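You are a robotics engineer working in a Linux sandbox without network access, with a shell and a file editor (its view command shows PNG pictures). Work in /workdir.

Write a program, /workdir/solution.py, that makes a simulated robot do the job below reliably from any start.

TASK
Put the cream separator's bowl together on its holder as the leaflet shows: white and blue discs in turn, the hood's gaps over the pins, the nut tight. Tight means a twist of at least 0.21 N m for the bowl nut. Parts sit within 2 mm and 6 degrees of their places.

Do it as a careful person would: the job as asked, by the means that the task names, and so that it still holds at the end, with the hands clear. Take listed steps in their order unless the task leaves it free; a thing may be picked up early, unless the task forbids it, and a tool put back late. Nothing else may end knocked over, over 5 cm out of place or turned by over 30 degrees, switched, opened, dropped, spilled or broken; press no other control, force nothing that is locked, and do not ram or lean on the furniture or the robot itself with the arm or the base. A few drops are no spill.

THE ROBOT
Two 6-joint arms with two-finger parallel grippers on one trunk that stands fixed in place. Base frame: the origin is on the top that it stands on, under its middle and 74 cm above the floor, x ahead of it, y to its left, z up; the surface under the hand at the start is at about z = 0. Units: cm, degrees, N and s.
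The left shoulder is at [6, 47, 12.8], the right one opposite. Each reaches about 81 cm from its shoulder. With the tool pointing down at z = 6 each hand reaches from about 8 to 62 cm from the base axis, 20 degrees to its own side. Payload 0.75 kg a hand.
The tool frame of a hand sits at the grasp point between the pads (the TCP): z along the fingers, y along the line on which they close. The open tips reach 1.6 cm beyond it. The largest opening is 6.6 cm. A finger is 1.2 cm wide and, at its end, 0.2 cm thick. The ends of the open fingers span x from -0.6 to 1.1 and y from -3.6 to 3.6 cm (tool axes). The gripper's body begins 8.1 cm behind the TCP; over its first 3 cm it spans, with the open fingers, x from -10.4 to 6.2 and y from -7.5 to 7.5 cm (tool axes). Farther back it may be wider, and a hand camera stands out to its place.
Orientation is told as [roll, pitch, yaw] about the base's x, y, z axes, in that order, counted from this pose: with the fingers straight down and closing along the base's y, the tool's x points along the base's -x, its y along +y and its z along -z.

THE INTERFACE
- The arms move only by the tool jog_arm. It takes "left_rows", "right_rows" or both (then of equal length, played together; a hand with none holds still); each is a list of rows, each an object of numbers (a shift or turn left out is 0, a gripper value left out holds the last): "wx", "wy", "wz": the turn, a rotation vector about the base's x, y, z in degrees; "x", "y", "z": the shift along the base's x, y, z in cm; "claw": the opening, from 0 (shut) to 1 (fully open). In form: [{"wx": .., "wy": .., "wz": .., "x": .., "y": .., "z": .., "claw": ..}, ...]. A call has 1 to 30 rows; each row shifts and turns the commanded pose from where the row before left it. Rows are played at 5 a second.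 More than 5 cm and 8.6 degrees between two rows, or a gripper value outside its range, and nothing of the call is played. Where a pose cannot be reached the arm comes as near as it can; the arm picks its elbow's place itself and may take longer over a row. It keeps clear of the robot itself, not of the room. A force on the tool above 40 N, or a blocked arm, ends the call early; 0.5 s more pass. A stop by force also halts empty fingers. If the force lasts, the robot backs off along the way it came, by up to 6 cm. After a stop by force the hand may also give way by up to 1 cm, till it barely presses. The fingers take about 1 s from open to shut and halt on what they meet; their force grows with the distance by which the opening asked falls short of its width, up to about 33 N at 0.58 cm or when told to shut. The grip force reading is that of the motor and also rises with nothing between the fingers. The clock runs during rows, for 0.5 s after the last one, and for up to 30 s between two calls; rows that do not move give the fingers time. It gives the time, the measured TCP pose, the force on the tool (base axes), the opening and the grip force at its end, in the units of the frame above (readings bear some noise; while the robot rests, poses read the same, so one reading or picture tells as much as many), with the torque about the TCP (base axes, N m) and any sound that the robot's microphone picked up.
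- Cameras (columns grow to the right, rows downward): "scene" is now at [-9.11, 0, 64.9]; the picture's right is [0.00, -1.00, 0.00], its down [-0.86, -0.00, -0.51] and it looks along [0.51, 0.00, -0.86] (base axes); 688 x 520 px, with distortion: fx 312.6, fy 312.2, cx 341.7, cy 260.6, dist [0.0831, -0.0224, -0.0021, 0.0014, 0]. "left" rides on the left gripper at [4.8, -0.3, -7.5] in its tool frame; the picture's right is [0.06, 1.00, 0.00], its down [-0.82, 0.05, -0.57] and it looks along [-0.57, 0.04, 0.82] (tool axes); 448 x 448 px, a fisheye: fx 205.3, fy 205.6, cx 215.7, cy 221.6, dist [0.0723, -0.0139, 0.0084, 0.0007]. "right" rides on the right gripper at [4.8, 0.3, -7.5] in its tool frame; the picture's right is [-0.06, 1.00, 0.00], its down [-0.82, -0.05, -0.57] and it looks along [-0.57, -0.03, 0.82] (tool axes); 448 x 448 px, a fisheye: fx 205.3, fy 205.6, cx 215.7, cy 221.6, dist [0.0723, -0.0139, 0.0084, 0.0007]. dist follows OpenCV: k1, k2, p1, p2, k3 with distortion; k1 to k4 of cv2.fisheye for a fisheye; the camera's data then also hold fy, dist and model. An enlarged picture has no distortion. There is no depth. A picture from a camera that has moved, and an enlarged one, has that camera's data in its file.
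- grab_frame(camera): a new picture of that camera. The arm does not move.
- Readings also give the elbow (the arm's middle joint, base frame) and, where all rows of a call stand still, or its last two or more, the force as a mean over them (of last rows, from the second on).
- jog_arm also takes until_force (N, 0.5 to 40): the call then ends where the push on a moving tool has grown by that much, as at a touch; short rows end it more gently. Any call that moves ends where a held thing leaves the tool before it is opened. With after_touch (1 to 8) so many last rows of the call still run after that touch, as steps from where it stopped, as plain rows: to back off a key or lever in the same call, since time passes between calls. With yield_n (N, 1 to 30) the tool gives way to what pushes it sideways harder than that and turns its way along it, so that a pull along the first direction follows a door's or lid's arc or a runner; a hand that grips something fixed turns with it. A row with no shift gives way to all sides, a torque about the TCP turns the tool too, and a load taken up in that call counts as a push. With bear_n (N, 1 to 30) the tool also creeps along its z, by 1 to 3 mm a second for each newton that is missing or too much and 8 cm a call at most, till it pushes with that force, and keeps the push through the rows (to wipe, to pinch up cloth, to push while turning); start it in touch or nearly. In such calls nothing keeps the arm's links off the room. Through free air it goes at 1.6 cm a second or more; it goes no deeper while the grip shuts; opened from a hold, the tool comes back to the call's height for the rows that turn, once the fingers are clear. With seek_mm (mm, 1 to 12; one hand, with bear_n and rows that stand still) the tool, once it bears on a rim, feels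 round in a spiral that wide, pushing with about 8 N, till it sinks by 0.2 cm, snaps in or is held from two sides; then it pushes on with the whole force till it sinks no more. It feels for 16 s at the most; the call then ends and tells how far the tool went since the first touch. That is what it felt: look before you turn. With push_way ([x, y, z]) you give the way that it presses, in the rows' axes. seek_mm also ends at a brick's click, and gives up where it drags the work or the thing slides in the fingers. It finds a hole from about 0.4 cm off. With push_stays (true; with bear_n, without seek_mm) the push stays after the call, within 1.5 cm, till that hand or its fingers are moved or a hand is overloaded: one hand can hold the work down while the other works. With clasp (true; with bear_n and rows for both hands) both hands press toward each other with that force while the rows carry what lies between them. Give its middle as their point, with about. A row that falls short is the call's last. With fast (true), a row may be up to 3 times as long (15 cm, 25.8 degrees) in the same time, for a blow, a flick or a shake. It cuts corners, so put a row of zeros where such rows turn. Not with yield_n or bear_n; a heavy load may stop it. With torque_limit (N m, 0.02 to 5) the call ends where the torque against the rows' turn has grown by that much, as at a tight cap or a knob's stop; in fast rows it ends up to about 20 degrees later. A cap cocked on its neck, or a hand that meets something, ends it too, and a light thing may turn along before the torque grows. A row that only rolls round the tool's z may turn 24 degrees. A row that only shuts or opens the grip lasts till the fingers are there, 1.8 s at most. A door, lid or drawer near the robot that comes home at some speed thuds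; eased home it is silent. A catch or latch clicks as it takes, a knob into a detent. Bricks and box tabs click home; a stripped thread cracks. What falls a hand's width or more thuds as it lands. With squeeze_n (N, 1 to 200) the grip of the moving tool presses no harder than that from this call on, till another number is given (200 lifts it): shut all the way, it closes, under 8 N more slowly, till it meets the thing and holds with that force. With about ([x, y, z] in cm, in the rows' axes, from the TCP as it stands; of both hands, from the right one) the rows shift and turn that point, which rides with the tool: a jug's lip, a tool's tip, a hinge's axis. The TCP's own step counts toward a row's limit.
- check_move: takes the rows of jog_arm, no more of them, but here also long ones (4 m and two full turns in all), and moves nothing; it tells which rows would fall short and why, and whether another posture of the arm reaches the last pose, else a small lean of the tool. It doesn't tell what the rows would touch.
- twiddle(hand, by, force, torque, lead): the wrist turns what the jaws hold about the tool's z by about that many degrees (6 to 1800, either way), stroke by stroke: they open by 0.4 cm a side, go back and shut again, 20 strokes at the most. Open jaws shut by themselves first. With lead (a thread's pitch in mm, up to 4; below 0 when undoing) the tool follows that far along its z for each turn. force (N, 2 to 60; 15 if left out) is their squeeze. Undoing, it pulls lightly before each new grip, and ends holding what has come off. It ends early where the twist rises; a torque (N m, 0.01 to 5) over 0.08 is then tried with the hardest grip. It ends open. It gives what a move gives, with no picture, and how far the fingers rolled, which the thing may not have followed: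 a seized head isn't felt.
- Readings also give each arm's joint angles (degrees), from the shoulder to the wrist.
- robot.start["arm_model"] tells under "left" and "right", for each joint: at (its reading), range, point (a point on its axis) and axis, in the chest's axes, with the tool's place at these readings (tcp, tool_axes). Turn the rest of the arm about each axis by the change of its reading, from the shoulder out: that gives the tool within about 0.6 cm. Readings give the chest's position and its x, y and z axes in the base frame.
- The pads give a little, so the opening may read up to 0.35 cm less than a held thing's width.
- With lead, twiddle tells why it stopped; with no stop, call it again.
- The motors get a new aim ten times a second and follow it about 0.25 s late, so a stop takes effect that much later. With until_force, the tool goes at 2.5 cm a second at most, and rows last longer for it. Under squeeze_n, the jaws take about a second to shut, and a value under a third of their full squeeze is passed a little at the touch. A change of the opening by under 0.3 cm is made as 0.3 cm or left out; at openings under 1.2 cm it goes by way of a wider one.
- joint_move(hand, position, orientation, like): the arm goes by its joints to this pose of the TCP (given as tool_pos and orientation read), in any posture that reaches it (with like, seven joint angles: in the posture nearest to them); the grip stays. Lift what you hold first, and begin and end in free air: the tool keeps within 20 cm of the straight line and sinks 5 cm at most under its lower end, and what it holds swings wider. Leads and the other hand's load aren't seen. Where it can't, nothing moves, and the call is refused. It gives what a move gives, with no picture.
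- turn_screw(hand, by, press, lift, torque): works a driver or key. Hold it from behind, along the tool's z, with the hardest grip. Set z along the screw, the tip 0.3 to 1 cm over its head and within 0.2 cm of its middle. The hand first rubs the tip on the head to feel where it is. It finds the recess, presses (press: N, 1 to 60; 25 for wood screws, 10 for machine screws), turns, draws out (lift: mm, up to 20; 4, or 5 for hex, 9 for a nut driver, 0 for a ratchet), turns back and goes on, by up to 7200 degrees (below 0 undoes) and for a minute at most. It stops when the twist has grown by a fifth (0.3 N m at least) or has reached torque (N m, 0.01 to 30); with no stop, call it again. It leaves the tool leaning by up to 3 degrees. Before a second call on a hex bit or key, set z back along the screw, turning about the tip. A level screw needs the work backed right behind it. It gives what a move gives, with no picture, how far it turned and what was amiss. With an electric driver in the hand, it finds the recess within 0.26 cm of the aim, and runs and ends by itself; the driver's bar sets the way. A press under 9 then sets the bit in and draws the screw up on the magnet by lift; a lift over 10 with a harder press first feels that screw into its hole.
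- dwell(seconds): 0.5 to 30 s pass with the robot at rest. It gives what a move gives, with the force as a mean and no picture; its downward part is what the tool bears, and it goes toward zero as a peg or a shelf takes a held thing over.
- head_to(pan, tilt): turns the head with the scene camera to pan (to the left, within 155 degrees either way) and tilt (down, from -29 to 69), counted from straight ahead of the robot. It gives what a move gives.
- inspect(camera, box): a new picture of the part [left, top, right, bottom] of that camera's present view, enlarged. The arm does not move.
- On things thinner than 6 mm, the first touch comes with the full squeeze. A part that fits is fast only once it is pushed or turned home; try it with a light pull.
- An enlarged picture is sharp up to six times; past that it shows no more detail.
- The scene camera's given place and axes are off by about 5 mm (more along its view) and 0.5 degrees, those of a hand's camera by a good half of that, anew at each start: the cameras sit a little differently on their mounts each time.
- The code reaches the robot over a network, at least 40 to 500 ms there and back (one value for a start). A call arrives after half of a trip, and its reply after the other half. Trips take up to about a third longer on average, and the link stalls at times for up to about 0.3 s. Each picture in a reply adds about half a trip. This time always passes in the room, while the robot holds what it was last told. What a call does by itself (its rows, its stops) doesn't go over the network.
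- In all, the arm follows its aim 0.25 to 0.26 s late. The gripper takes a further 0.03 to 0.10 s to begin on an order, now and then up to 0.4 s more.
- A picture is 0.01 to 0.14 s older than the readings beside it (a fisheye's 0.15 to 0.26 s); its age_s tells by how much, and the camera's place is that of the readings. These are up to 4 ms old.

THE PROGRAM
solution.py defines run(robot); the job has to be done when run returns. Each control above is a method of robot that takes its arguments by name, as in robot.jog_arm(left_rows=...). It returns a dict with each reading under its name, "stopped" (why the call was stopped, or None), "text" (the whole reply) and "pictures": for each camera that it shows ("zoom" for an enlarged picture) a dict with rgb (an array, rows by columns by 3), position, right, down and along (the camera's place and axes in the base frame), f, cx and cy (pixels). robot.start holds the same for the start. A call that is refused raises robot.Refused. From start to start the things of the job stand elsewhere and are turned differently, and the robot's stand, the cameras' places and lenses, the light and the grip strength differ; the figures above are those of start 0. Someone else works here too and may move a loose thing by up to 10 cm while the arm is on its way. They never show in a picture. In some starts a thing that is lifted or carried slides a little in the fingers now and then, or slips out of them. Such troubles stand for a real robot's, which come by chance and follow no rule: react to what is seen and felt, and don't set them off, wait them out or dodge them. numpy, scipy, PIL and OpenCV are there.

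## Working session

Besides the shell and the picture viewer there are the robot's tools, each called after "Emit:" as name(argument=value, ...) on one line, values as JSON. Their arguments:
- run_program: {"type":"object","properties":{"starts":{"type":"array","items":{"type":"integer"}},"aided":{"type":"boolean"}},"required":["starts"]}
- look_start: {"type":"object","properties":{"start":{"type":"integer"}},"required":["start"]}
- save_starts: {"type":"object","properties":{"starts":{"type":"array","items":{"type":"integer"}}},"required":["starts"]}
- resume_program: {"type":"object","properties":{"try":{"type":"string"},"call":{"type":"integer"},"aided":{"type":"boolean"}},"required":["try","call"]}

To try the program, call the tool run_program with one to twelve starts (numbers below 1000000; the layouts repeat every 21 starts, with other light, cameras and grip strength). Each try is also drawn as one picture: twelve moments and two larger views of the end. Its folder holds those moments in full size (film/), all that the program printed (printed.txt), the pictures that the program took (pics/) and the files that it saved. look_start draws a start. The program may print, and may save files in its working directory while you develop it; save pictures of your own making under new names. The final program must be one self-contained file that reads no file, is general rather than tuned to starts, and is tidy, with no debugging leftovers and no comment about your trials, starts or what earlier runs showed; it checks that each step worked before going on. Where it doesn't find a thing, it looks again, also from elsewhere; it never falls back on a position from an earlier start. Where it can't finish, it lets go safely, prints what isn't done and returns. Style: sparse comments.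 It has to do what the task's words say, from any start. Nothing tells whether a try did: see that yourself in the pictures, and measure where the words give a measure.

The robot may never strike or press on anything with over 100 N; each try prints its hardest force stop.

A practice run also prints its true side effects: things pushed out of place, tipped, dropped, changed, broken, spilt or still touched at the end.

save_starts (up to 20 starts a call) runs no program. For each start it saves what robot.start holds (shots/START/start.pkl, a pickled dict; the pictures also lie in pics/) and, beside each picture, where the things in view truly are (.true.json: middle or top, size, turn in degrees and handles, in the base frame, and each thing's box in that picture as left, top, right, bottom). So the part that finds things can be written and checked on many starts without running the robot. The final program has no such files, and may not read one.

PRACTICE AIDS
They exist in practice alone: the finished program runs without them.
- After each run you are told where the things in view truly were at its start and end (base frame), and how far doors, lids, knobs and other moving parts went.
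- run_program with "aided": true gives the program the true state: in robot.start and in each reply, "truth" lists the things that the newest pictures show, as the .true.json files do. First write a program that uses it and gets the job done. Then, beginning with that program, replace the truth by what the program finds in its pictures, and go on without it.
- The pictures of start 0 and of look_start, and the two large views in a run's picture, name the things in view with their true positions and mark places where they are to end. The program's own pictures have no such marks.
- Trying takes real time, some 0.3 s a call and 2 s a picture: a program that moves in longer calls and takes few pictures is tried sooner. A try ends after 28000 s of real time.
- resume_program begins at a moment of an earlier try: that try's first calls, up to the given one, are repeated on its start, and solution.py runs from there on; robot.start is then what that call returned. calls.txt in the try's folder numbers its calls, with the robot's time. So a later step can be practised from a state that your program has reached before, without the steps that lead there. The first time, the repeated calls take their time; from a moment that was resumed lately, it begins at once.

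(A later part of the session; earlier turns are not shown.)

```bash
cd /workdir && cat src/f_job.py
```

```text
# --------------------------------------------------------------------- job

class Grip:
    """How a part is held and set down.

    The pads meet it at a height on its axis, depth behind the tips, and show its width.
    Its foot is lined up at each of the stops, and let go at end over its seat.
    Each of the tries is a turn and a shift with which it is offered to the seat.
    """

    def __init__(self, height, depth, lean, opening, force, width, stops, end, shut=0.0, tries=((0, 0, 0),)):
        self.height, self.depth, self.lean, self.opening, self.shut = height, depth, lean, opening, shut
        self.force, self.width, self.stops, self.end, self.tries = force, width, stops, end, [(0, 0, 0), *tries]

    def pose(self, T, yaw, lean):
        R = swing(UP, T[:3, 2]) @ heading(yaw, lean)
        return frame(R, apply(T, UP * self.height) - R @ (np.clip(lean / 60, 0, 0.24), 0, TIP - self.depth))


SPINDLE_TOP = 12.0
OFF_A_PEG = Grip(0.12, 0.5, 20, 6.6, 12, 5.9, [12.4], 0.6)
OFF_THE_BENCH = Grip(0.12, 0.16, 0, 6.6, 12, 5.9, [12.4], 0.5)
GRIPS = {"base": Grip(5, 0.1, 15, 3.5, 25, 1.3, [3.2], -0.4,
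                      tries=[(0, 0, 0), (0, 0.2, 0), (0, -0.2, 0), (0, 0, 0.2), (0, 0, -0.2), (4, 0, 0), (-4, 0, 0)]),
         "ring": Grip(0.2, 0.25, 0, 4.4, 8, 5.4, [12.8, 4.7], 0.35, shut=6.0),
         "cone": Grip(3.6, 0.1, 20, 4.5, 15, 2.0, [12.4], 0.0),
         "white disc": OFF_A_PEG, "blue disc": OFF_A_PEG,
         "top disc": Grip(2.5, 0.1, 20, 5, 15, 2.77, [12.4], 0.3),
         "hood": Grip(6.15, 0.1, 20, 5.5, 25, 3.62, [12.4, 5.8], -0.5, tries=[(t, 0, 0) for t in (7, -7, 14, -14)]),
         "nut": Grip(0.45, 0.1, 0, 4.8, 20, 2.97, [12.5], -0.5)}
# The height of each part's foot in the bowl; the nut's before it is turned.
SEATS = [1.4, 3.2, 3.5] + [3.6 + 0.34 * k for k in range(9)] + [6.7, 3.6, 11.65]
NUT_HOME = 10.8
KEYED = ("base", "hood")


class Job:
    def __init__(self, robot):
        self.arms = [Arm(robot, side) for side in ("left", "right")]
        self.room = Room(robot, self.arms)
        self.arm, self.released = self.arms[0], None

    # Getting about.

    @staticmethod
    def home(arm, bearing=None):
        bearing = rad(20) * np.sign(arm.shoulder[1]) if bearing is None else bearing
        return frame(heading(bearing), (*(arm.shoulder[:2] + 24 * np.array([np.cos(bearing), np.sin(bearing)])), 24))

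    def withdraw(self, arm):
        """Parks an arm before anything is known of the room: straight back first, then aside."""
        self.arm, back = arm, self.home(arm, arm.bearing(arm.T[:3, 3]))
        arm.follow(arm.arc(arm.T, back) + arm.arc(back, self.home(arm)))

    def park(self, arm):
        if arm.distance(self.home(arm)) > 5:
            arm.offset = arm.usual_offset
            arm.follow(self.room.route(arm, self.home(arm)))

    def travel(self, arm, T, opening=None):
        if arm is not self.arm:
            self.park(self.arm)
        self.arm, arm.offset, arm.wide = arm, arm.usual_offset, opening or arm.wide
        arm.follow(self.room.route(arm, T), opening=opening)
        if arm.distance(T) > 4:
            raise Trouble(f"the {arm.side} arm fell short of its aim")

    def rise(self, arm):
        """Lifts the hand and its load straight up till they are clear of what they stood in."""
        balls, T = arm.balls(), arm.T
        low = (apply(T, balls[:, :3])[:, 2] - balls[:, 3]).min()
        clear = SPINDLE_TOP + 0.8 if self.room.holder and self.room.off_axis(T[:3, 3]) < 8 else min(low + 4, 8)
        if clear > low + 0.3:
            arm.move(raised(T, clear - low))

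    # Looking.

    def survey(self):
        room = self.room
        for pan in (0, 25, -25):
            if not (room.holder and room.machine and room.leaflet and len(room.boards) == 2):
                room.survey(pan)
        if room.holder is None:
            raise Trouble("the holder is not to be seen")

    def calibrate(self, arm):
        """Learns how far the arm's readings are off, from a look at the holder and the boards."""
        room = self.room
        for lean, height in ((20, 14), (12, 17), (28, 16)):
            self.travel(arm, frame(heading(arm.bearing(room.holder.p), lean), room.holder.p + UP * height))
            view, cover = arm.picture(), [arm.cover()]
            marks = [Body(HOLDER, room.holder.T, spread(0, 1, 0, 0))] + [b.copy() for b in room.boards]
            turns = grid(*[span(rad(8), rad(0.6))] * 2, span(rad(6), rad(2)), [0], [0], [0])
            shift_camera(view, marks, marks + cover, turns, 1.5)
            fit(view, marks, spread(3, 3, 2, 2), cover, (8, 6, 5, 4))
            shift_camera(view, marks, marks + cover, shifts(1, 0.1, 0.4))
            fit(view, marks, spread(1.5, 1.5, 1, 1), cover)
            if all(b.support > 0.6 for b in marks if b.seen > 30) and marks[0].seen > 30:
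                arm.seen_at(view.T @ view.hand)
                arm.usual_offset = arm.offset
                room.holder.T, room.boards = marks[0].T, marks[1:]
                return
            if marks[0].support > 0.7:
                room.boards = [b for b, mark in zip(room.boards, marks[1:]) if mark.support > 0.4 or mark.seen <= 30]
        raise Trouble(f"the {arm.side} hand's camera does not make out the holder")

    @staticmethod
    def follow_part(view, part, others, reach):
        """Fits a part that lies within reach of where it is thought to be; gives its likeness."""
        if reach > 1:
            shift_body(view, part, others, shifts(reach, reach / 16, 1.2), 2.0)
        shift_body(view, part, others, shifts(min(reach, 0.8), 0.06, 0.4, 0.2))
        fit(view, [part], None, others)
        return likeness(view, part, others)

    @staticmethod
    def look_closer(arm, view, part, others, turn):
        """Fits a part in an enlarged picture, trying turns of up to so many degrees either way."""
        view = arm.enlarged(view, apply(view.place(part), part.kind.bulk))
        fit(view, [part], None, others, (6, 4))
        turn_body(view, part, others, span(min(rad(turn), part.kind.period / 2), rad(1)))
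        fit(view, [part], None, others, (4, 3, 2, 2))

    def sight(self, arm, part, reach):
        """Looks at a loose part from the hand, and around for it if it does not show well there."""
        room, view, before = self.room, arm.picture(), part.p.copy()
        others = [arm.cover()] + [b for b in room.parts + room.stack if b is not part and norm((b.p - part.p)[:2]) < 12]
        part.sigma = spread(2, 3, 0.6, 0.5)
        score = self.follow_part(view, part, others, reach)
        if score < 0.55:
            for body in room.search([view], part.kind, 1, others[:1], part):
                if body.support > max(score, 0.45):
                    part.T, score = body.T, body.support
        if score < 0.4:
            room.forget(part, before)
            raise Trouble(f"the {part.kind.name} is not where it was seen")
        part.sure = True
        if reach > 1 and part.kind.period:
            self.look_closer(arm, view, part, others, 90)

    def check_hold(self, arm, view, others, turn=0):
        """Finds how the held part sits in the fingers now."""
        held = arm.held
        if abs(arm.opening - held.grip.width) > 0.5:
            raise Trouble(f"the {held.kind.name} has left the fingers")
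        others, slid = [arm.cover(), *others], held.copy()
        score = self.follow_part(view, held, others, 0.4)
        if score < 0.55:
            tool, T = view.T @ view.hand, view.place(slid)
            moves = grid(span(rad(20), rad(2)), span(1, 0.1), span(1, 0.1))
            turns, lever = moves[:, :1] * tool[:3, 1], T[:3, 3] - apply(tool, UP * TIP)
            steps = np.c_[turns, Rotation.from_rotvec(turns).apply(lever) - lever + moves[:, 1:] @ tool[:3, ::2].T]
            shift_body(view, slid, others, steps)
            better = self.follow_part(view, slid, others, 0.2)
            if better > score:
                held.T, score = slid.T, better
        if score < 0.3:
            raise Trouble(f"the {held.kind.name} does not show in the fingers")
        if turn and held.kind.period:
            self.look_closer(arm, view, held, others, turn)

    def watch(self, arm, part=None, turn=0):
        """Looks at the bowl and corrects the arm's pose and the held part's by it; gives the view and what is in it."""
        arm.offset = arm.usual_offset
        view, marks = arm.picture(), [b.copy() for b in (self.room.holder, *self.room.stack)]
        cover = [b for b in (arm.cover(), arm.held, part) if b]
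        for reach in (0.8, 2):
            view.T = arm.T @ arm.mount
            shift_camera(view, marks, marks + cover, shifts(reach, reach / 16, 0.4 * reach, 0.2 * reach), reach)
            fit(view, marks, spread(0.2, 0.2, 0.12, 0.08), cover, (3, 2, 2, 1.5))
            if sum(b.seen * (b.support - 0.4) for b in marks) > 0:
                break
        else:
            raise Trouble("the bowl does not look as it should")
        arm.seen_at(view.T @ view.hand)
        if arm.held:
            self.check_hold(arm, view, marks, turn)
        return view, marks + cover

    def locate(self, kind):
        """A loose part of this kind; looks again, and from elsewhere, till one is surely seen."""
        room = self.room
        sweep = [(arm, bearing, radius) for radius in (26, 44) for bearing in (-25, 20, 65) for arm in self.arms]
        for place in (0, 25, -25, *sweep, None):
            parts = [b for b in room.parts if b.kind is kind and (b.sure or place is None)]
            if parts:
                return min(parts, key=lambda b: norm(b.p - self.arm.shoulder) + 2 * room.off_axis(b.p) + 50 * len(b.tried)
                           + 99 * ((b.p - room.holder.p)[1] * self.arm.shoulder[1] < 0) - 300 * (room.off_axis(b.p) < 8))
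            if isinstance(place, int):
                self.park(self.arm)
                room.survey(place)
            elif place:
                arm, bearing = place[0], rad(place[1]) * -np.sign(place[0].shoulder[1])
                p = arm.shoulder[:2] + place[2] * np.array([np.cos(bearing), np.sin(bearing)])
                T = frame(heading(bearing, -10), (*p, 19))
                if abs(p[1]) < 62 and clearance(room.blocks(), [T], arm.balls()).min() > 3:
                    self.travel(arm, T, FULL_OPENING)
                    room.find_parts([arm.picture()], kind, [arm.cover()])
        raise Trouble(f"no {kind.name} is to be seen")

    # Taking a part.

    def goal(self, kind, in_hand, z, yaw):
        """The tool's pose that has a part upright over the holder, with the hand turned about to yaw."""
        seat = upright((*self.room.holder.p[:2], z), yaw_of((self.room.stack or [self.room.holder])[0].T))
        turn = wrap(yaw - yaw_of((seat @ inv(in_hand))[:3, :3] @ DOWN))
        return seat @ upright((0, 0, 0), np.pi * round(turn / np.pi) if kind.name in KEYED else turn) @ inv(in_hand)

    def grip_for(self, part):
        flat = part.kind in self.room.fallen and all(norm((p - part.p)[:2]) > 1.8 for p in self.room.pegs())
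        return OFF_THE_BENCH if part.kind.shape is DISC and flat else GRIPS[part.kind.name]

    def over(self, part, G, less=0.0):
        """The pose on the part's axis from which the open fingers come down to G."""
        grip, floor = self.grip_for(part), SPINDLE_TOP + 1 if self.room.off_axis(part.p) < 6 else 5.6
        height = max(part.kind.height + 1.5, 3.5, floor - part.p[2]) - grip.height + grip.depth
        return frame(G[:3, :3], G[:3, 3] + part.T[:3, 2] * (height - less))

    def choose_grip(self, part, habit):
        """The arm, yaw and lean that take a part with room to spare and can set it down, too."""
        room, grip, kind = self.room, self.grip_for(part), part.kind
        yaws = yaw_of(part.T) + rad(np.arange(30, 390, 60)) if kind.shape is NUT else rad(np.arange(0, 360, 10))
        leans = [lean for lean in range(grip.lean - 30, 21 if kind.shape is RING else 41, 10) if lean >= -15]
        choices, poses, costs = [], [], []

        def alike(a, b):
            return a[0] is b[0] and abs(wrap(a[1] - b[1])) < rad(25) and abs(a[2] - b[2]) <= 10
        for arm, yaw, lean in itertools.product(self.arms, yaws, leans):
            G = grip.pose(part.T, yaw, lean)
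            way = self.over(part, G), self.over(part, G, 1.5), G
            cost = max(arm.strain(way[0]), arm.strain(G)) + ((lean - grip.lean) / 8) ** 2 + 0.3 * (arm is not self.arm)
            if cost < 500:
                cost += arm.strain(self.goal(kind, inv(G) @ part.T, grip.stops[0] + 1, arm.bearing(room.holder.p)))
                cost += 2 * sum(alike((arm, yaw, lean), choice) for choice in part.tried)
                choices.append((arm, yaw, lean))
                poses.append(way)
                costs.append(cost + habit * min(arm.distance(way[0]), 6))
        if choices:
            balls = hand_balls(grip.opening)
            free = clearance(room.blocks(part), np.concatenate(poses), balls).reshape(len(poses), 3, -1).min(1)
            costs += 6 * np.maximum(np.minimum(balls[:, 3], 2) - free, 0).max(1) ** 2 + 500 * (free.min(1) < -1)
        for _ in range(30):
            if not choices or costs.min() > 500:
                break
            best = costs.argmin()
            if self.within_reach(choices[best][0], poses[best]):
                return choices[best]
            costs += [1.5 * alike(choice, choices[best]) for choice in choices]
            costs[best] = np.inf
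        raise Trouble(f"the {kind.name} lies out of reach")

    def within_reach(self, arm, way):
        inward = unit((arm.shoulder - way[-1][:3, 3]) * (1, 1, 0))
        try:
            return arm.reaches([*self.room.route(arm, way[0]), *way, nudged(way[-1], np.r_[0, 0, 0, 0.5 * inward])])
        except Trouble:
            return False

    def pick(self, part):
        kind = part.kind
        for look in range(6):
            arm, yaw, lean = self.choose_grip(part, 0.3 * look ** 2)
            grip = self.grip_for(part)
            ready = self.over(part, grip.pose(part.T, yaw, lean))
            if look and arm.distance(ready) < 2:
                break
            self.travel(arm, ready, grip.opening)
            self.sight(arm, part, 2.5)
        else:
            raise Trouble(f"the hand does not come to rest over the {kind.name}")
        part.tried.append((arm, yaw, lean))
        arm.settle(self.over(part, grip.pose(part.T, yaw, lean), 0.5), 0.12)
        arm.move(grip.pose(part.T, yaw, lean))
        self.sight(arm, part, 0.8)
        G = grip.pose(part.T, yaw, lean)
        if arm.distance(G) < 1.6:
            arm.settle(G, 0.1, 3)
        if arm.distance(G) > 0.6:
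            raise Trouble(f"the fingers do not come round the {kind.name}")
        arm.claw(grip.shut, grip.force)
        if abs(arm.opening - grip.width) > 0.45:
            raise Trouble(f"the fingers missed the {kind.name}")
        self.room.parts.remove(part)
        arm.held = Body(kind.shape, inv(arm.T) @ part.T, np.r_[rad([3, 5, 3]), 0.25, 0.2, 0.25], kind, True)
        arm.held.origin, arm.held.grip = part.T, grip
        arm.move(self.over(part, arm.T) if self.room.off_axis(part.p) < 6 else raised(arm.T, 4))
        self.check_hold(arm, arm.picture(), [], 20)

    # Putting it on.

    def aim(self, arm, z, offer):
        turn, *shift = offer
        T = self.goal(arm.held.kind, arm.held.T, z, yaw_of(arm.T[:3, :3] @ DOWN))
        return upright(self.room.holder.p + (*shift, 0), rad(turn)) @ upright(-self.room.holder.p) @ T

    def align(self, arm, z, within, offer=(0, 0, 0)):
        for look in range(5):
            self.watch(arm, turn=12 if look == 0 else 0)
            T = self.aim(arm, z, offer)
            if norm(gap(T, arm.T) * (4, 4, 4, 1, 1, 0.4)) < 1.3 * within:
                return
            arm.settle(T, within)
        if arm.distance(T) > 0.4:
            raise Trouble(f"the {arm.held.kind.name} does not come over the bowl's middle")

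    def lower(self, arm, z, offer=(0, 0, 0)):
        """Lowers the held part toward a height; gives the height that its foot is then seen at."""
        T = self.aim(arm, z, offer)
        arm.move(T, np.clip(arm.distance(T) / 5, 0.4, 1.5), free=False)
        self.watch(arm)
        return (arm.T @ arm.held.T)[2, 3]

    def put_on(self, arm):
        room, kind, grip = self.room, arm.held.kind, arm.held.grip
        seat, last = SEATS[len(room.stack)], grip.stops[-1]
        self.travel(arm, self.goal(kind, arm.held.T, grip.stops[0] + 1, arm.bearing(room.holder.p)))
        for stop in grip.stops[:-1]:
            self.align(arm, stop, 0.2 if kind.shape is RING else 0.1)
            if self.lower(arm, last) > last + 0.8:
                raise Trouble(f"the {kind.name} sticks on the way down")
        for offer in grip.tries:
            self.align(arm, last, 0.07, offer)
            if self.lower(arm, seat + grip.end, offer) < seat + max(grip.end, 0) + 0.45:
                return self.let_go(arm)
            arm.move(self.aim(arm, last, offer), free=False)
        raise Trouble(f"the {kind.name} does not go down to its seat")

    def let_go(self, arm):
        held, arm.held = arm.held, None
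        self.released = Body(held.shape, arm.T @ held.T, kind=held.kind)
        arm.relax()
        arm.claw(arm.wide)
        self.rise(arm)

    def put_back(self, arm):
        G = arm.held.origin @ inv(arm.held.T)
        self.travel(arm, raised(G, 4))
        arm.settle(raised(G, 3), 0.1)
        arm.move(G, 0.8, free=False)
        self.let_go(arm)

    def check_seat(self, arm):
        """Takes the part that left the fingers into the bowl if it is seen in its seat, or else looks where it lies."""
        room, kind, yaw = self.room, self.released.kind, yaw_of(self.released.T)
        seat = np.r_[room.holder.p[:2], SEATS[len(room.stack)]]
        if room.off_axis(self.released.p) < 5:
            part = Body(kind.shape, upright(seat, yaw), spread(1.5, 3, 0.15, 0.15), kind)
            view, others = self.watch(arm, part)
            askew = Body(kind.shape, upright(seat + UP, yaw), spread(4, 3, 0.4, 0.5), kind)
            fit(view, [part], None, others, (3, 2, 2, 1.5))
            score = likeness(view, part, others)
            if score > 0.35 and kind.period:
                self.look_closer(arm, view, part, others, 30 if kind.shape is NUT else 10)
            if score > 0.35 and part.p[2] < seat[2] + 0.5 and room.off_axis(part.p) < 0.4 and tilt_of(part.T) < 5:
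                part.T, part.sigma = upright(seat, yaw_of(part.T)), spread(0.2, 0.5, 0.03, 0.02)
                room.stack.append(part)
                self.released = None
                return
            others.remove(part)
            for height in np.arange(seat[2] + 0.6, SPINDLE_TOP + 0.5, 1.2):
                body = Body(kind.shape, upright(np.r_[seat[:2], height], yaw), askew.sigma, kind)
                self.follow_part(view, body, others, 0.8)
                refine(view, body, others, 10)
                body.support, body.sure, body.tried = likeness(view, body, others), True, []
                askew = max(askew, body, key=lambda b: b.support)
            if askew.support > 0.45:
                room.parts.append(askew)
        self.released = None
        room.fallen.add(kind)
        room.find_parts([arm.picture()], kind, [arm.cover()])
        if room.missing(kind):
            self.park(arm)
            room.survey()
        raise Trouble(f"the {kind.name} is not in its seat")

    def recover(self):
        """Gets the hand clear after a step that went wrong."""
        arm = self.arm
        arm.relax()
        if not arm.held:
            arm.claw(arm.wide)
        else:
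            try:
                self.check_hold(arm, arm.picture(), [])
            except Trouble:
                return self.let_go(arm)
        self.rise(arm)

    def attempt(self, step, *arguments):
        for failures in range(9):
            try:
                if failures:
                    self.recover()
                if failures in (3, 6) and self.arm.held:
                    self.put_back(self.arm)
                return step(*arguments)
            except Trouble as trouble:
                print(f"Setback: {trouble}")
                last = trouble
        raise last

    def add(self, kind):
        if not self.released:
            if not self.arm.held:
                self.pick(self.locate(kind))
            self.put_on(self.arm)
        self.check_seat(self.arm)

    # The nut.

    def see_nut(self, arm, nut, turn):
        nut.sigma = spread(0.5, 4, 0.2, 0.2)
        view, others = self.watch(arm, nut)
        if self.follow_part(view, nut, others, 0.4) < 0.35:
            raise Trouble("the nut does not show on the spindle")
        if turn:
            self.look_closer(arm, view, nut, others, turn)

    def take_nut(self, arm, nut, force):
        """Brings the open fingers square to the nut's flats, and shuts them."""
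        grip = GRIPS["nut"]
        for look in range(4):
            self.see_nut(arm, nut, 30 if look == 0 else 0)
            yaw = yaw_of(arm.T[:3, :3] @ DOWN)
            G = grip.pose(upright(nut.p), yaw + wrap(yaw_of(nut.T) + np.pi / 2 - yaw, np.pi / 3), 0)
            if arm.distance(G) < 0.13:
                break
            if arm.T[2, 3] > G[2, 3] + 1.5:
                arm.settle(raised(G, 1.4), 0.15)
            arm.settle(G, 0.07, 3)
        arm.relax()
        arm.claw(0, force)
        if abs(arm.opening - grip.width) > 0.3:
            raise Trouble("the fingers missed the nut's flats")

    def tighten(self, nut):
        """Runs the nut down stroke by stroke, and pulls it tight with a margin over the wrist's friction."""
        grip, frictions, snug = GRIPS["nut"], [0.1], False
        arm = min(self.arms, key=lambda arm: arm.stretch(grip.pose(nut.T, 0, 0)))
        yaw = arm.bearing(nut.p) + rad(120)
        yaw += wrap(yaw_of(nut.T) + np.pi / 2 - yaw, np.pi / 3)
        self.travel(arm, self.over(nut, grip.pose(nut.T, yaw, 0)), grip.opening)
        for _ in range(16):
            self.take_nut(arm, nut, 200 if snug else 15)
            start, tight = deg(arm.twist(arm.T)), False
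            if snug:
                for _ in range(20):
                    arm.roll(3, 1)
                    tight = arm.reply[arm.side + "_wrist_torque"][2] > np.median(frictions) + 0.45
                    if tight or arm.opening > grip.width + 0.2:
                        break
                snug = arm.opening > grip.width + 0.2
            else:
                snug = not arm.roll(start + 160, torque_limit=0.1)
                frictions += [] if snug else [abs(arm.reply[arm.side + "_wrist_torque"][2])]
            end = deg(arm.twist(arm.T))
            arm.relax()
            arm.claw(grip.opening)
            nut.T = upright((*self.room.holder.p[:2], max(NUT_HOME, nut.p[2] - 0.15 * (start - end) / 360)),
                            yaw_of(nut.T) - rad(start - end))
            if tight:
                break
            arm.roll(-60 * np.floor(((30 if snug else 150) - end) / 60))
        else:
            raise Trouble("the nut does not come tight")
        self.rise(arm)
        self.see_nut(arm, nut, 10)
        if nut.p[2] > NUT_HOME + 0.3:
            raise Trouble("the nut is tight but not down on the hood")

    def assemble(self):
        for arm in self.arms[::-1]:
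            self.attempt(self.withdraw, arm)
        self.attempt(self.survey)
        for arm in self.arms[::-1]:
            self.attempt(self.calibrate, arm)
        for name in ORDER:
            self.attempt(self.add, KINDS[name])
        self.attempt(self.tighten, self.room.stack.pop())

    def stand_back(self):
        """Leaves nothing in the fingers and the hands clear."""
        if self.arm.held:
            self.put_back(self.arm)
        self.park(self.arm)


def run(robot):
    job = Job(robot)
    try:
        job.assemble()
    except Trouble as trouble:
        print(f"Not done: {', '.join(ORDER[len(job.room.stack):])} ({trouble})")
    try:
        job.attempt(job.stand_back)
    except Trouble as trouble:
        print(f"The hands are not clear: {trouble}")
```

```bash
cd /workdir && cat devlog.py mk.sh sh.sh lv.py tt.py t19.py; ls; ls runs | tail -20
```

```text
# ---- development only
import pickle,time,sys,os,traceback
cv2.setNumThreads(1)
LOG=[]; TXT=[]; LASTL=[]
np.set_printoptions(precision=2,suppress=True,linewidth=170)
OUT=open('log.pkl','wb')
def log(tag,**k):
    pickle.dump(dict(tag=tag,**k),OUT)
    if tag=='fit': LOG.append(dict(tag=tag,**k))
def load(path):
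    f=open(path,'rb'); L=[]
    while f.peek(1): L.append(pickle.load(f))
    return L
def say(*a): TXT.append(f'{SPY.n} {SPY.t:.0f}s '+' '.join(map(str,a)))
_print=print
def print(*a): say('PRINT',*a); _print(SPY.n,*a)
def pack(r):
    return dict(r,pictures={k:dict(p,rgb=cv2.imencode('.png',p['rgb'])[1]) for k,p in (r.get('pictures') or {}).items()})
def unpack(r):
    return dict(r,pictures={k:dict(p,rgb=cv2.imdecode(p['rgb'],1)) for k,p in r['pictures'].items()})
class Spy:
    def __init__(s,robot,replay=None):
        s.robot=robot; s.start=robot.start; s.Refused=robot.Refused; s.old=[]
        if replay:
            L=load(f'/workdir/runs/{replay[0]}/log.pkl'); s.start=unpack(L[0]['r']); s.old=[l for l in L if l['tag']=='call' and l['n']<=replay[1]]
        s.truth=s.start.get('truth'); s.n=0; s.t=0; log('start',r=pack(s.start))
    def __getattr__(s,name):
        f=getattr(s.robot,name)
        def g(**k):
            if s.n<len(s.old):
                assert s.old[s.n]['name']==name,(s.n,name); r=unpack(s.old[s.n]['r'])
            else: r=f(**k)
            s.n+=1; s.t=r.get('t',s.t)
            if r.get('pictures'):
                s.truth=r.get('truth')
                for p in r['pictures'].values(): p['n']=s.n
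            if name=='check_move' and 'short' in r['text']: say('CHECK',r['text'][:260])
            if name=='jog_arm':
                extra=[l for l in r['text'].split('\n') if not any(l.startswith(w) for w in ('t:','left_','right_','chest','head pan','left joints','right joints'))]
                if extra: say('TEXT',extra)
            log('call',name=name,k=k,r=pack(r),n=s.n); return r
        return g
_vinit=View.__init__
def vinit(s,p): _vinit(s,p); s.n=p.get('n',0)
View.__init__=vinit
def label(b): return b.kind.name if b.kind else 'holder' if b.shape is HOLDER else 'leaflet' if b.shape is LEAFLET else 'board' if len(b.shape.solids)==6 else '?'
_fit=fit
def fit(view,bodies,*a,**k):
    r=_fit(view,bodies,*a,**k)
    log('fit',n=view.n,cam=view.T.copy(),hand=view.hand,bodies=[(label(b),b.T.copy(),b.held,b.support,b.seen) for b in bodies]); return r
TN={'base':('bowl base',5.3),'cone':('distributor cone',2.85),'hood':('bowl hood',3.6),'nut':('bowl nut',.65),'ring':('sealing ring',.2),'white disc':('white disc',1),'blue disc':('blue disc',1),'top disc':('red top disc',1.7)}
def tell(b,T):
    name,h=TN[b.kind.name]; c=apply(T,UP*h); txt=f'{b.kind.name} s{b.support:.2f} L{getattr(b,"L",0):.2f} {T[:3,3]} y{deg(yaw_of(T)):.0f} t{tilt_of(T):.1f}'
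    ts=[t for t in SPY.truth or [] if t['name']==name]
    if ts:
        t=min(ts,key=lambda t:norm(c-t['centre'])); txt+=f" true {t['centre']} err {c-t['centre']} y{t['yaw']:.0f} t{t['tilt']}"
    return txt
_like=likeness
def likeness(v,b,o=()):
    b.L=_like(v,b,o); LASTL.append(b.L); return b.L
def around(cls,name,after):
    f=getattr(cls,name)
    def g(s,*a,**k):
        r=None
        try: r=f(s,*a,**k); return r
        finally:
            try: after(s,r,*a,**k)
            except Exception as e: say('logerr',name,repr(e))
    setattr(cls,name,g)
def _watch(s,r,arm,part=None,turn=0):
    f=[l for l in LOG[-40:] if l['tag']=='fit' and l['bodies'][0][0]=='holder'][-1]; seen=sum(b[4] for b in f['bodies']); g=gap(arm.T,arm.forward(arm.q+arm.usual_offset)[0])
    say(f'watch#{f["n"]} seen {seen} sup {sum(b[4]*b[3] for b in f["bodies"])/max(seen,1):.2f} jump {deg(norm(g[:3])):.1f} {g[3:]}',*(['| held',tell(arm.held,arm.T@arm.held.T)] if arm.held else []))
around(Job,'watch',_watch)
around(Job,'sight',lambda s,r,arm,part,reach: say('sight',reach,tell(part,part.T)))
around(Job,'see_nut',lambda s,r,arm,nut,turn: say('nut',tell(nut,nut.T)))
around(Job,'within_reach',lambda s,r,arm,way: r or say('unreachable',arm.side,round(deg(arm.twist(way[-1]))),np.round(arm.wrist_angles(way[-1])),way[-1][:3,3]))
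around(Job,'check_seat',lambda s,r,arm: say('seat',len(s.room.stack),*[tell(Body(None,T,kind=KINDS[n]),T)+f' sup {sup:.2f}' for n,T,h,sup,seen in [l for l in LOG if l['tag']=='fit'][-1]['bodies']],f'lastL {LASTL[-1]:.2f}'))
around(Job,'choose_grip',lambda s,r,part,habit: say('grip',part.kind.name,r and f'{r[0].side} twist {deg(wrap(r[1]-r[0].bearing(part.p))):.0f} lean {r[2]}'))
around(Job,'pick',lambda s,r,part: say('picked',s.arm.opening,s.arm.held and (tell(s.arm.held,s.arm.T@s.arm.held.T),s.arm.held.p)))
around(Job,'calibrate',lambda s,r,arm: say('calibrated',arm.side,arm.usual_offset,[(b[0],round(float(b[3]),2),int(b[4])) for b in [l for l in LOG if l['tag']=='fit'][-1]['bodies']],round(deg(yaw_of(s.room.holder.T)),1)))
around(Job,'lower',lambda s,r,arm,z,turn=0: say(f'lowered to {z:.2f} {turn}:',r and round(r,2),arm.reply[arm.side+'_wrist_force']))
around(Room,'survey',lambda s,r,pan=0: say('survey',pan,s.holder.p,*[f'{b.kind.name} {b.support:.2f} {b.p.round(1)}' for b in s.parts if 'disc' not in b.kind.name or not b.sure or s.fallen],len(s.parts)))
around(Arm,'claw',lambda s,r,o,f=None: say('claw',o,s.opening,s.reply[s.side+'_finger_force']))
around(Arm,'roll',lambda s,r,a,*b,**k: say(f'roll {a:.0f} twist {deg(s.twist(s.T)):.0f}',s.opening,s.reply[s.side+'_wrist_force'],s.reply[s.side+'_wrist_torque']))
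_run=run
def run(robot):
    global SPY
    SPY=Spy(robot,globals().get('REPLAY')); t0=time.process_time()
    try: _run(SPY)
    except Exception: print(traceback.format_exc()[-700:])
    finally:
        OUT.close(); open('log.txt','w').write('\n'.join(TXT)+'\n'); _print(f'end: {SPY.n} calls {SPY.t:.0f}s cpu {time.process_time()-t0:.0f}')
#!/bin/sh
cd /workdir
if [ "$1" = final ]; then cat src/[a-z]_*.py > solution.py; else cat src/[a-z]_*.py devlog.py > solution.py; fi
if [ -n "$2" ]; then echo "REPLAY=('$1',$2)" >> solution.py; fi
python3 -m py_compile solution.py && wc -l solution.py
#!/bin/sh
awk -v a=$2 -v b=$3 '$1>=a && $1<=b' /workdir/runs/$1/log.txt | grep -v "TEXT \['stops so far[^']*'\]$" | sed 's/; the commanded pose is now the measured one//; s/(the readings are from after the stop)//; s/  */ /g' | cut -c1-${4:-215}
from dev import *
import os
def unpack(r): return dict(r,pictures={k:dict(p,rgb=cv2.imdecode(p['rgb'],1)) for k,p in r['pictures'].items()})
def load(path):
    f=open(path,'rb'); L=[]
    while f.peek(1): L.append(pickle.load(f))
    return L[0] if len(L)==1 else L
class Run:
    def __init__(s,run):
        s.L=load(f'runs/{run}/log.pkl'); s.calls={l['n']:l for l in s.L if l['tag']=='call'}
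        s.fits={}
        for l in s.L:
            if l['tag']=='fit': s.fits.setdefault(l['n'],[]).append(l)
    def reply(s,n):
        while s.calls[n]['name']!='jog_arm': n-=1
        return s.calls[n]['r']
    def pic(s,n):
        while not s.calls[n]['r']['pictures']: n-=1
        return n
    def get(s,n):
        n=s.pic(n); r=unpack(s.calls[n]['r']); v=View(list(r['pictures'].values())[0]); v.n=n; v.truth=r.get('truth'); B={}; side=s.calls[n]['k']['camera']
        for f in s.fits.get(n,[]):
            v.T=f['cam'].copy(); v.hand=f['hand']
            for i,(name,T,held,*_) in enumerate(f['bodies']):
                k=KINDS.get(name); sh=k.shape if k else HOLDER if name=='holder' else board(1 if i==1 else -1) if name=='board' else None
                if sh: B[name,i,len(f['bodies'])]=Body(sh,T.copy(),kind=k,held=held)
        cov=[Body(fingers(s.reply(n)[side+'_opening'])[0],np.eye(4),held=True)] if side!='scene' else []
        return v,list(B.values()),cov
def out(ims,cols):
    if os.path.exists('pics/a.png'): os.remove('pics/a.png')
    mont(ims,'pics/a.png',cols)
def show(run,ns,cols=3,z=1.2):
    R=Run(run); ims=[]
    for n in ns:
        v,B,c=R.get(abs(n)); im=draw(v,B if n>0 else [],c,z=z*448/v.rgb.shape[1]); cv2.putText(im,f'{v.n}',(3,14),0,.5,(0,255,255)); ims.append(im)
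    out(ims,cols)
if __name__=='__main__':
    show(sys.argv[1],[int(a) for a in sys.argv[4:]],int(sys.argv[2]),float(sys.argv[3]))
from lv import *
R=Run(sys.argv[1]); name=sys.argv[2]; last=None
for n,l in R.calls.items():
    for t in l['r'].get('truth') or []:
        if t['name']==name and l['r']['pictures']:
            k=(t['centre'],t['tilt'],t['foot_top_z'],t['yaw'])
            if k!=last and n>=int(sys.argv[3]): print(n,k)
            last=k
from lv import *
ims=[]
for s,n in ((21,83),(28,95),(30,92),(37,195),(32,200),(23,79)):
    R=Run(f'016_start{s}'); n=R.pic(n); F=R.fits[n]; k=[i for i,f in enumerate(F) if f['bodies'][0][0]=='ring'][0]
    R.fits[n]=F[:k+1]; v,B,c=R.get(n); ring=B[-1]
    print(s,n,'holder',B[0].p,'ring',ring.p,tilt_of(ring.T),F[k]['bodies'][0][3:],'L',likeness(v,ring,B+c))
    X,D,_=v.outline(ring,B+c); print('   edges',len(X),v.agreement(*v.normals(ring.T,X,D),0).mean() if len(X) else 0)
    ims.append(draw(v,[ring],B[:-1]+c,z=4,crop=(ring.p,200)))
out(ims,3)
__pycache__
dev.py
devlog.py
exp2.py
explib.py
fake.py
fing.py
fing2.py
hy.py
kin.py
kin2.py
lay.py
lv.py
m1.py
m2.py
m3.py
mk.sh
mont.py
o1.txt
o2.txt
pics
rooms.pkl
runs
sc.py
sh.py
sh.sh
shape.py
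sheet.py
shots
solution.py
src
src_014
start0
t1.py
t10.py
t11.py
t12.py
t13.py
t14.py
t15.py
t16.py
t17.py
t18.py
t18b.py
t19.py
t2.py
t3.py
t4.py
t5.py
t6.py
t7.py
t8.py
t9.py
tt.py
vis0.py
x3.py
x4.py
x5.py
x6.py
x7.py
011_start9
012_start0
013_start0
014_start0
014_start11
014_start3
014_start9
015_start3
016_start21
016_start23
016_start24
016_start25
016_start28
016_start30
016_start31
016_start32
016_start36
016_start37
016_start38
016_start39
```

```bash
cd /workdir && ./sh.sh 016_start25 325 380 230
```

```text
325 477s watch#325 seen 243 sup 0.67 jump 0.1 [ 0.11 -0.17 0.12]
325 477s seat 9 blue disc s0.00 L0.00 [26.74 -5.23 5.45] y15 t1.3 true [26.5, -4.9, 6.3] err [ 0.22 -0.34 0.15] y-73 t0 sup 0.65 lastL 0.73
326 477s grip white disc right twist 13 lean 20
328 481s sight 2.5 white disc s0.97 L0.69 [ 17.94 -18.97 1.85] y0 t0.5 true [17.8, -18.7, 3.0] err [ 0.14 -0.27 -0.15] y-84 t0
329 481s grip white disc right twist 13 lean 20
335 488s sight 0.8 white disc s0.75 L0.09 [ 18. -19.12 1.86] y0 t0.6 true [17.8, -18.7, 3.0] err [ 0.2 -0.41 -0.14] y-84 t0
335 488s picked 6.6 None
335 488s PRINT Setback: the white disc is not where it was seen
337 490s claw 6.6 6.6 0.0
339 492s grip white disc right twist 4 lean 20
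341 496s sight 2.5 white disc s0.98 L0.95 [ 18.62 -28.09 1.76] y0 t0.5 true [18.7, -27.9, 3.0] err [-0.08 -0.2 -0.24] y-84 t0
342 496s grip white disc right twist 4 lean 20
346 501s sight 0.8 white disc s0.81 L0.58 [ 18.66 -28.24 1.8 ] y0 t0.3 true [18.7, -27.9, 3.0] err [-0.03 -0.33 -0.2 ] y-84 t0
350 506s claw 0.0 5.83 11.2
352 508s picked 5.83 ('white disc s0.83 L0.59 [ 18.89 -28.19 5.84] y0 t0.1 true [18.9, -28.0, 7.2] err [-0.01 -0.2 -0.36] y-85 t0', array([ 0.25, -0.01, 1.29]))
354 514s watch#354 seen 295 sup 0.66 jump 0.2 [ 0.11 -0.01 0. ] | held white disc s0.74 L0.30 [27.01 -5.32 13.56] y3 t0.6 true [26.6, -5.1, 14.7] err [ 0.41 -0.21 -0.14] y-82 t1
359 519s watch#359 seen 308 sup 0.77 jump 0.1 [ 0.09 -0.11 0.05] | held white disc s0.77 L0.30 [26.73 -5.33 12.46] y3 t0.3 true [26.4, -5.0, 13.5] err [ 0.33 -0.33 -0.04] y-82 t0
359 519s PRINT Setback: the white disc does not show in the fingers
364 524s watch#364 seen 301 sup 0.68 jump 0.1 [ 0.04 -0.14 -0. ] | held white disc s0.74 L0.26 [26.84 -5.29 13.52] y3 t0.8 true [26.5, -4.9, 14.7] err [ 0.33 -0.39 -0.18] y-82 t1
364 524s PRINT Setback: the white disc does not show in the fingers
371 537s claw 6.6 6.6 0.0
```

```bash
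cd /workdir && export OMP_NUM_THREADS=1 && grep -E "white disc s" runs/016_start25/log.txt | grep -oE "^[0-9]+ [0-9]+s [a-z#0-9]+|white disc s[0-9.]+ L[0-9.-]+" | paste - - | head -50; python3 lv.py 016_start25 3 1.0 -328 -335 -341 -346 -354 -364
```

```text
135 231s sight	white disc s0.96 L0.93
140 236s sight	white disc s0.72 L0.78
146 243s picked	white disc s0.83 L0.79
148 247s watch#148	white disc s0.82 L0.77
153 253s watch#153	white disc s0.67 L0.77
155 256s watch#155	white disc s0.76 L0.83
159 261s seat	white disc s0.00 L0.00
204 316s sight	white disc s0.94 L0.94
208 320s sight	white disc s0.75 L0.79
214 326s picked	white disc s0.81 L0.86
216 331s watch#216	white disc s0.87 L0.82
221 336s watch#221	white disc s0.75 L0.78
225 340s watch#225	white disc s0.72 L0.78
227 343s watch#227	white disc s0.77 L0.78
231 348s seat	white disc s0.00 L0.00
268 396s sight	white disc s0.98 L0.95
273 401s sight	white disc s0.74 L0.83
278 406s picked	white disc s0.73 L0.78
280 412s watch#280	white disc s0.78 L0.83
284 416s watch#284	white disc s0.72 L0.76
289 421s watch#289	white disc s0.81 L0.77
291 424s watch#291	white disc s0.76 L0.84
295 429s seat	white disc s0.00 L0.00
328 481s sight	white disc s0.97 L0.69
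335 488s sight	white disc s0.75 L0.09
341 496s sight	white disc s0.98 L0.95
346 501s sight	white disc s0.81 L0.58
352 508s picked	white disc s0.83 L0.59
354 514s watch#354	white disc s0.74 L0.30
359 519s watch#359	white disc s0.77 L0.30
364 524s watch#364	white disc s0.74 L0.26
382 545s seat	white disc s0.00 L0.00
387 554s sight	white disc s0.91 L0.94
391 558s sight	white disc s0.80 L0.62
397 565s picked	white disc s0.83 L0.42
399 571s watch#399	white disc s0.79 L0.28
404 575s seat	white disc s0.00 L0.00
503 736s sight	white disc s0.97 L0.73
508 741s sight	white disc s0.80 L0.10
574 876s sight	white disc s0.45 L0.41
```

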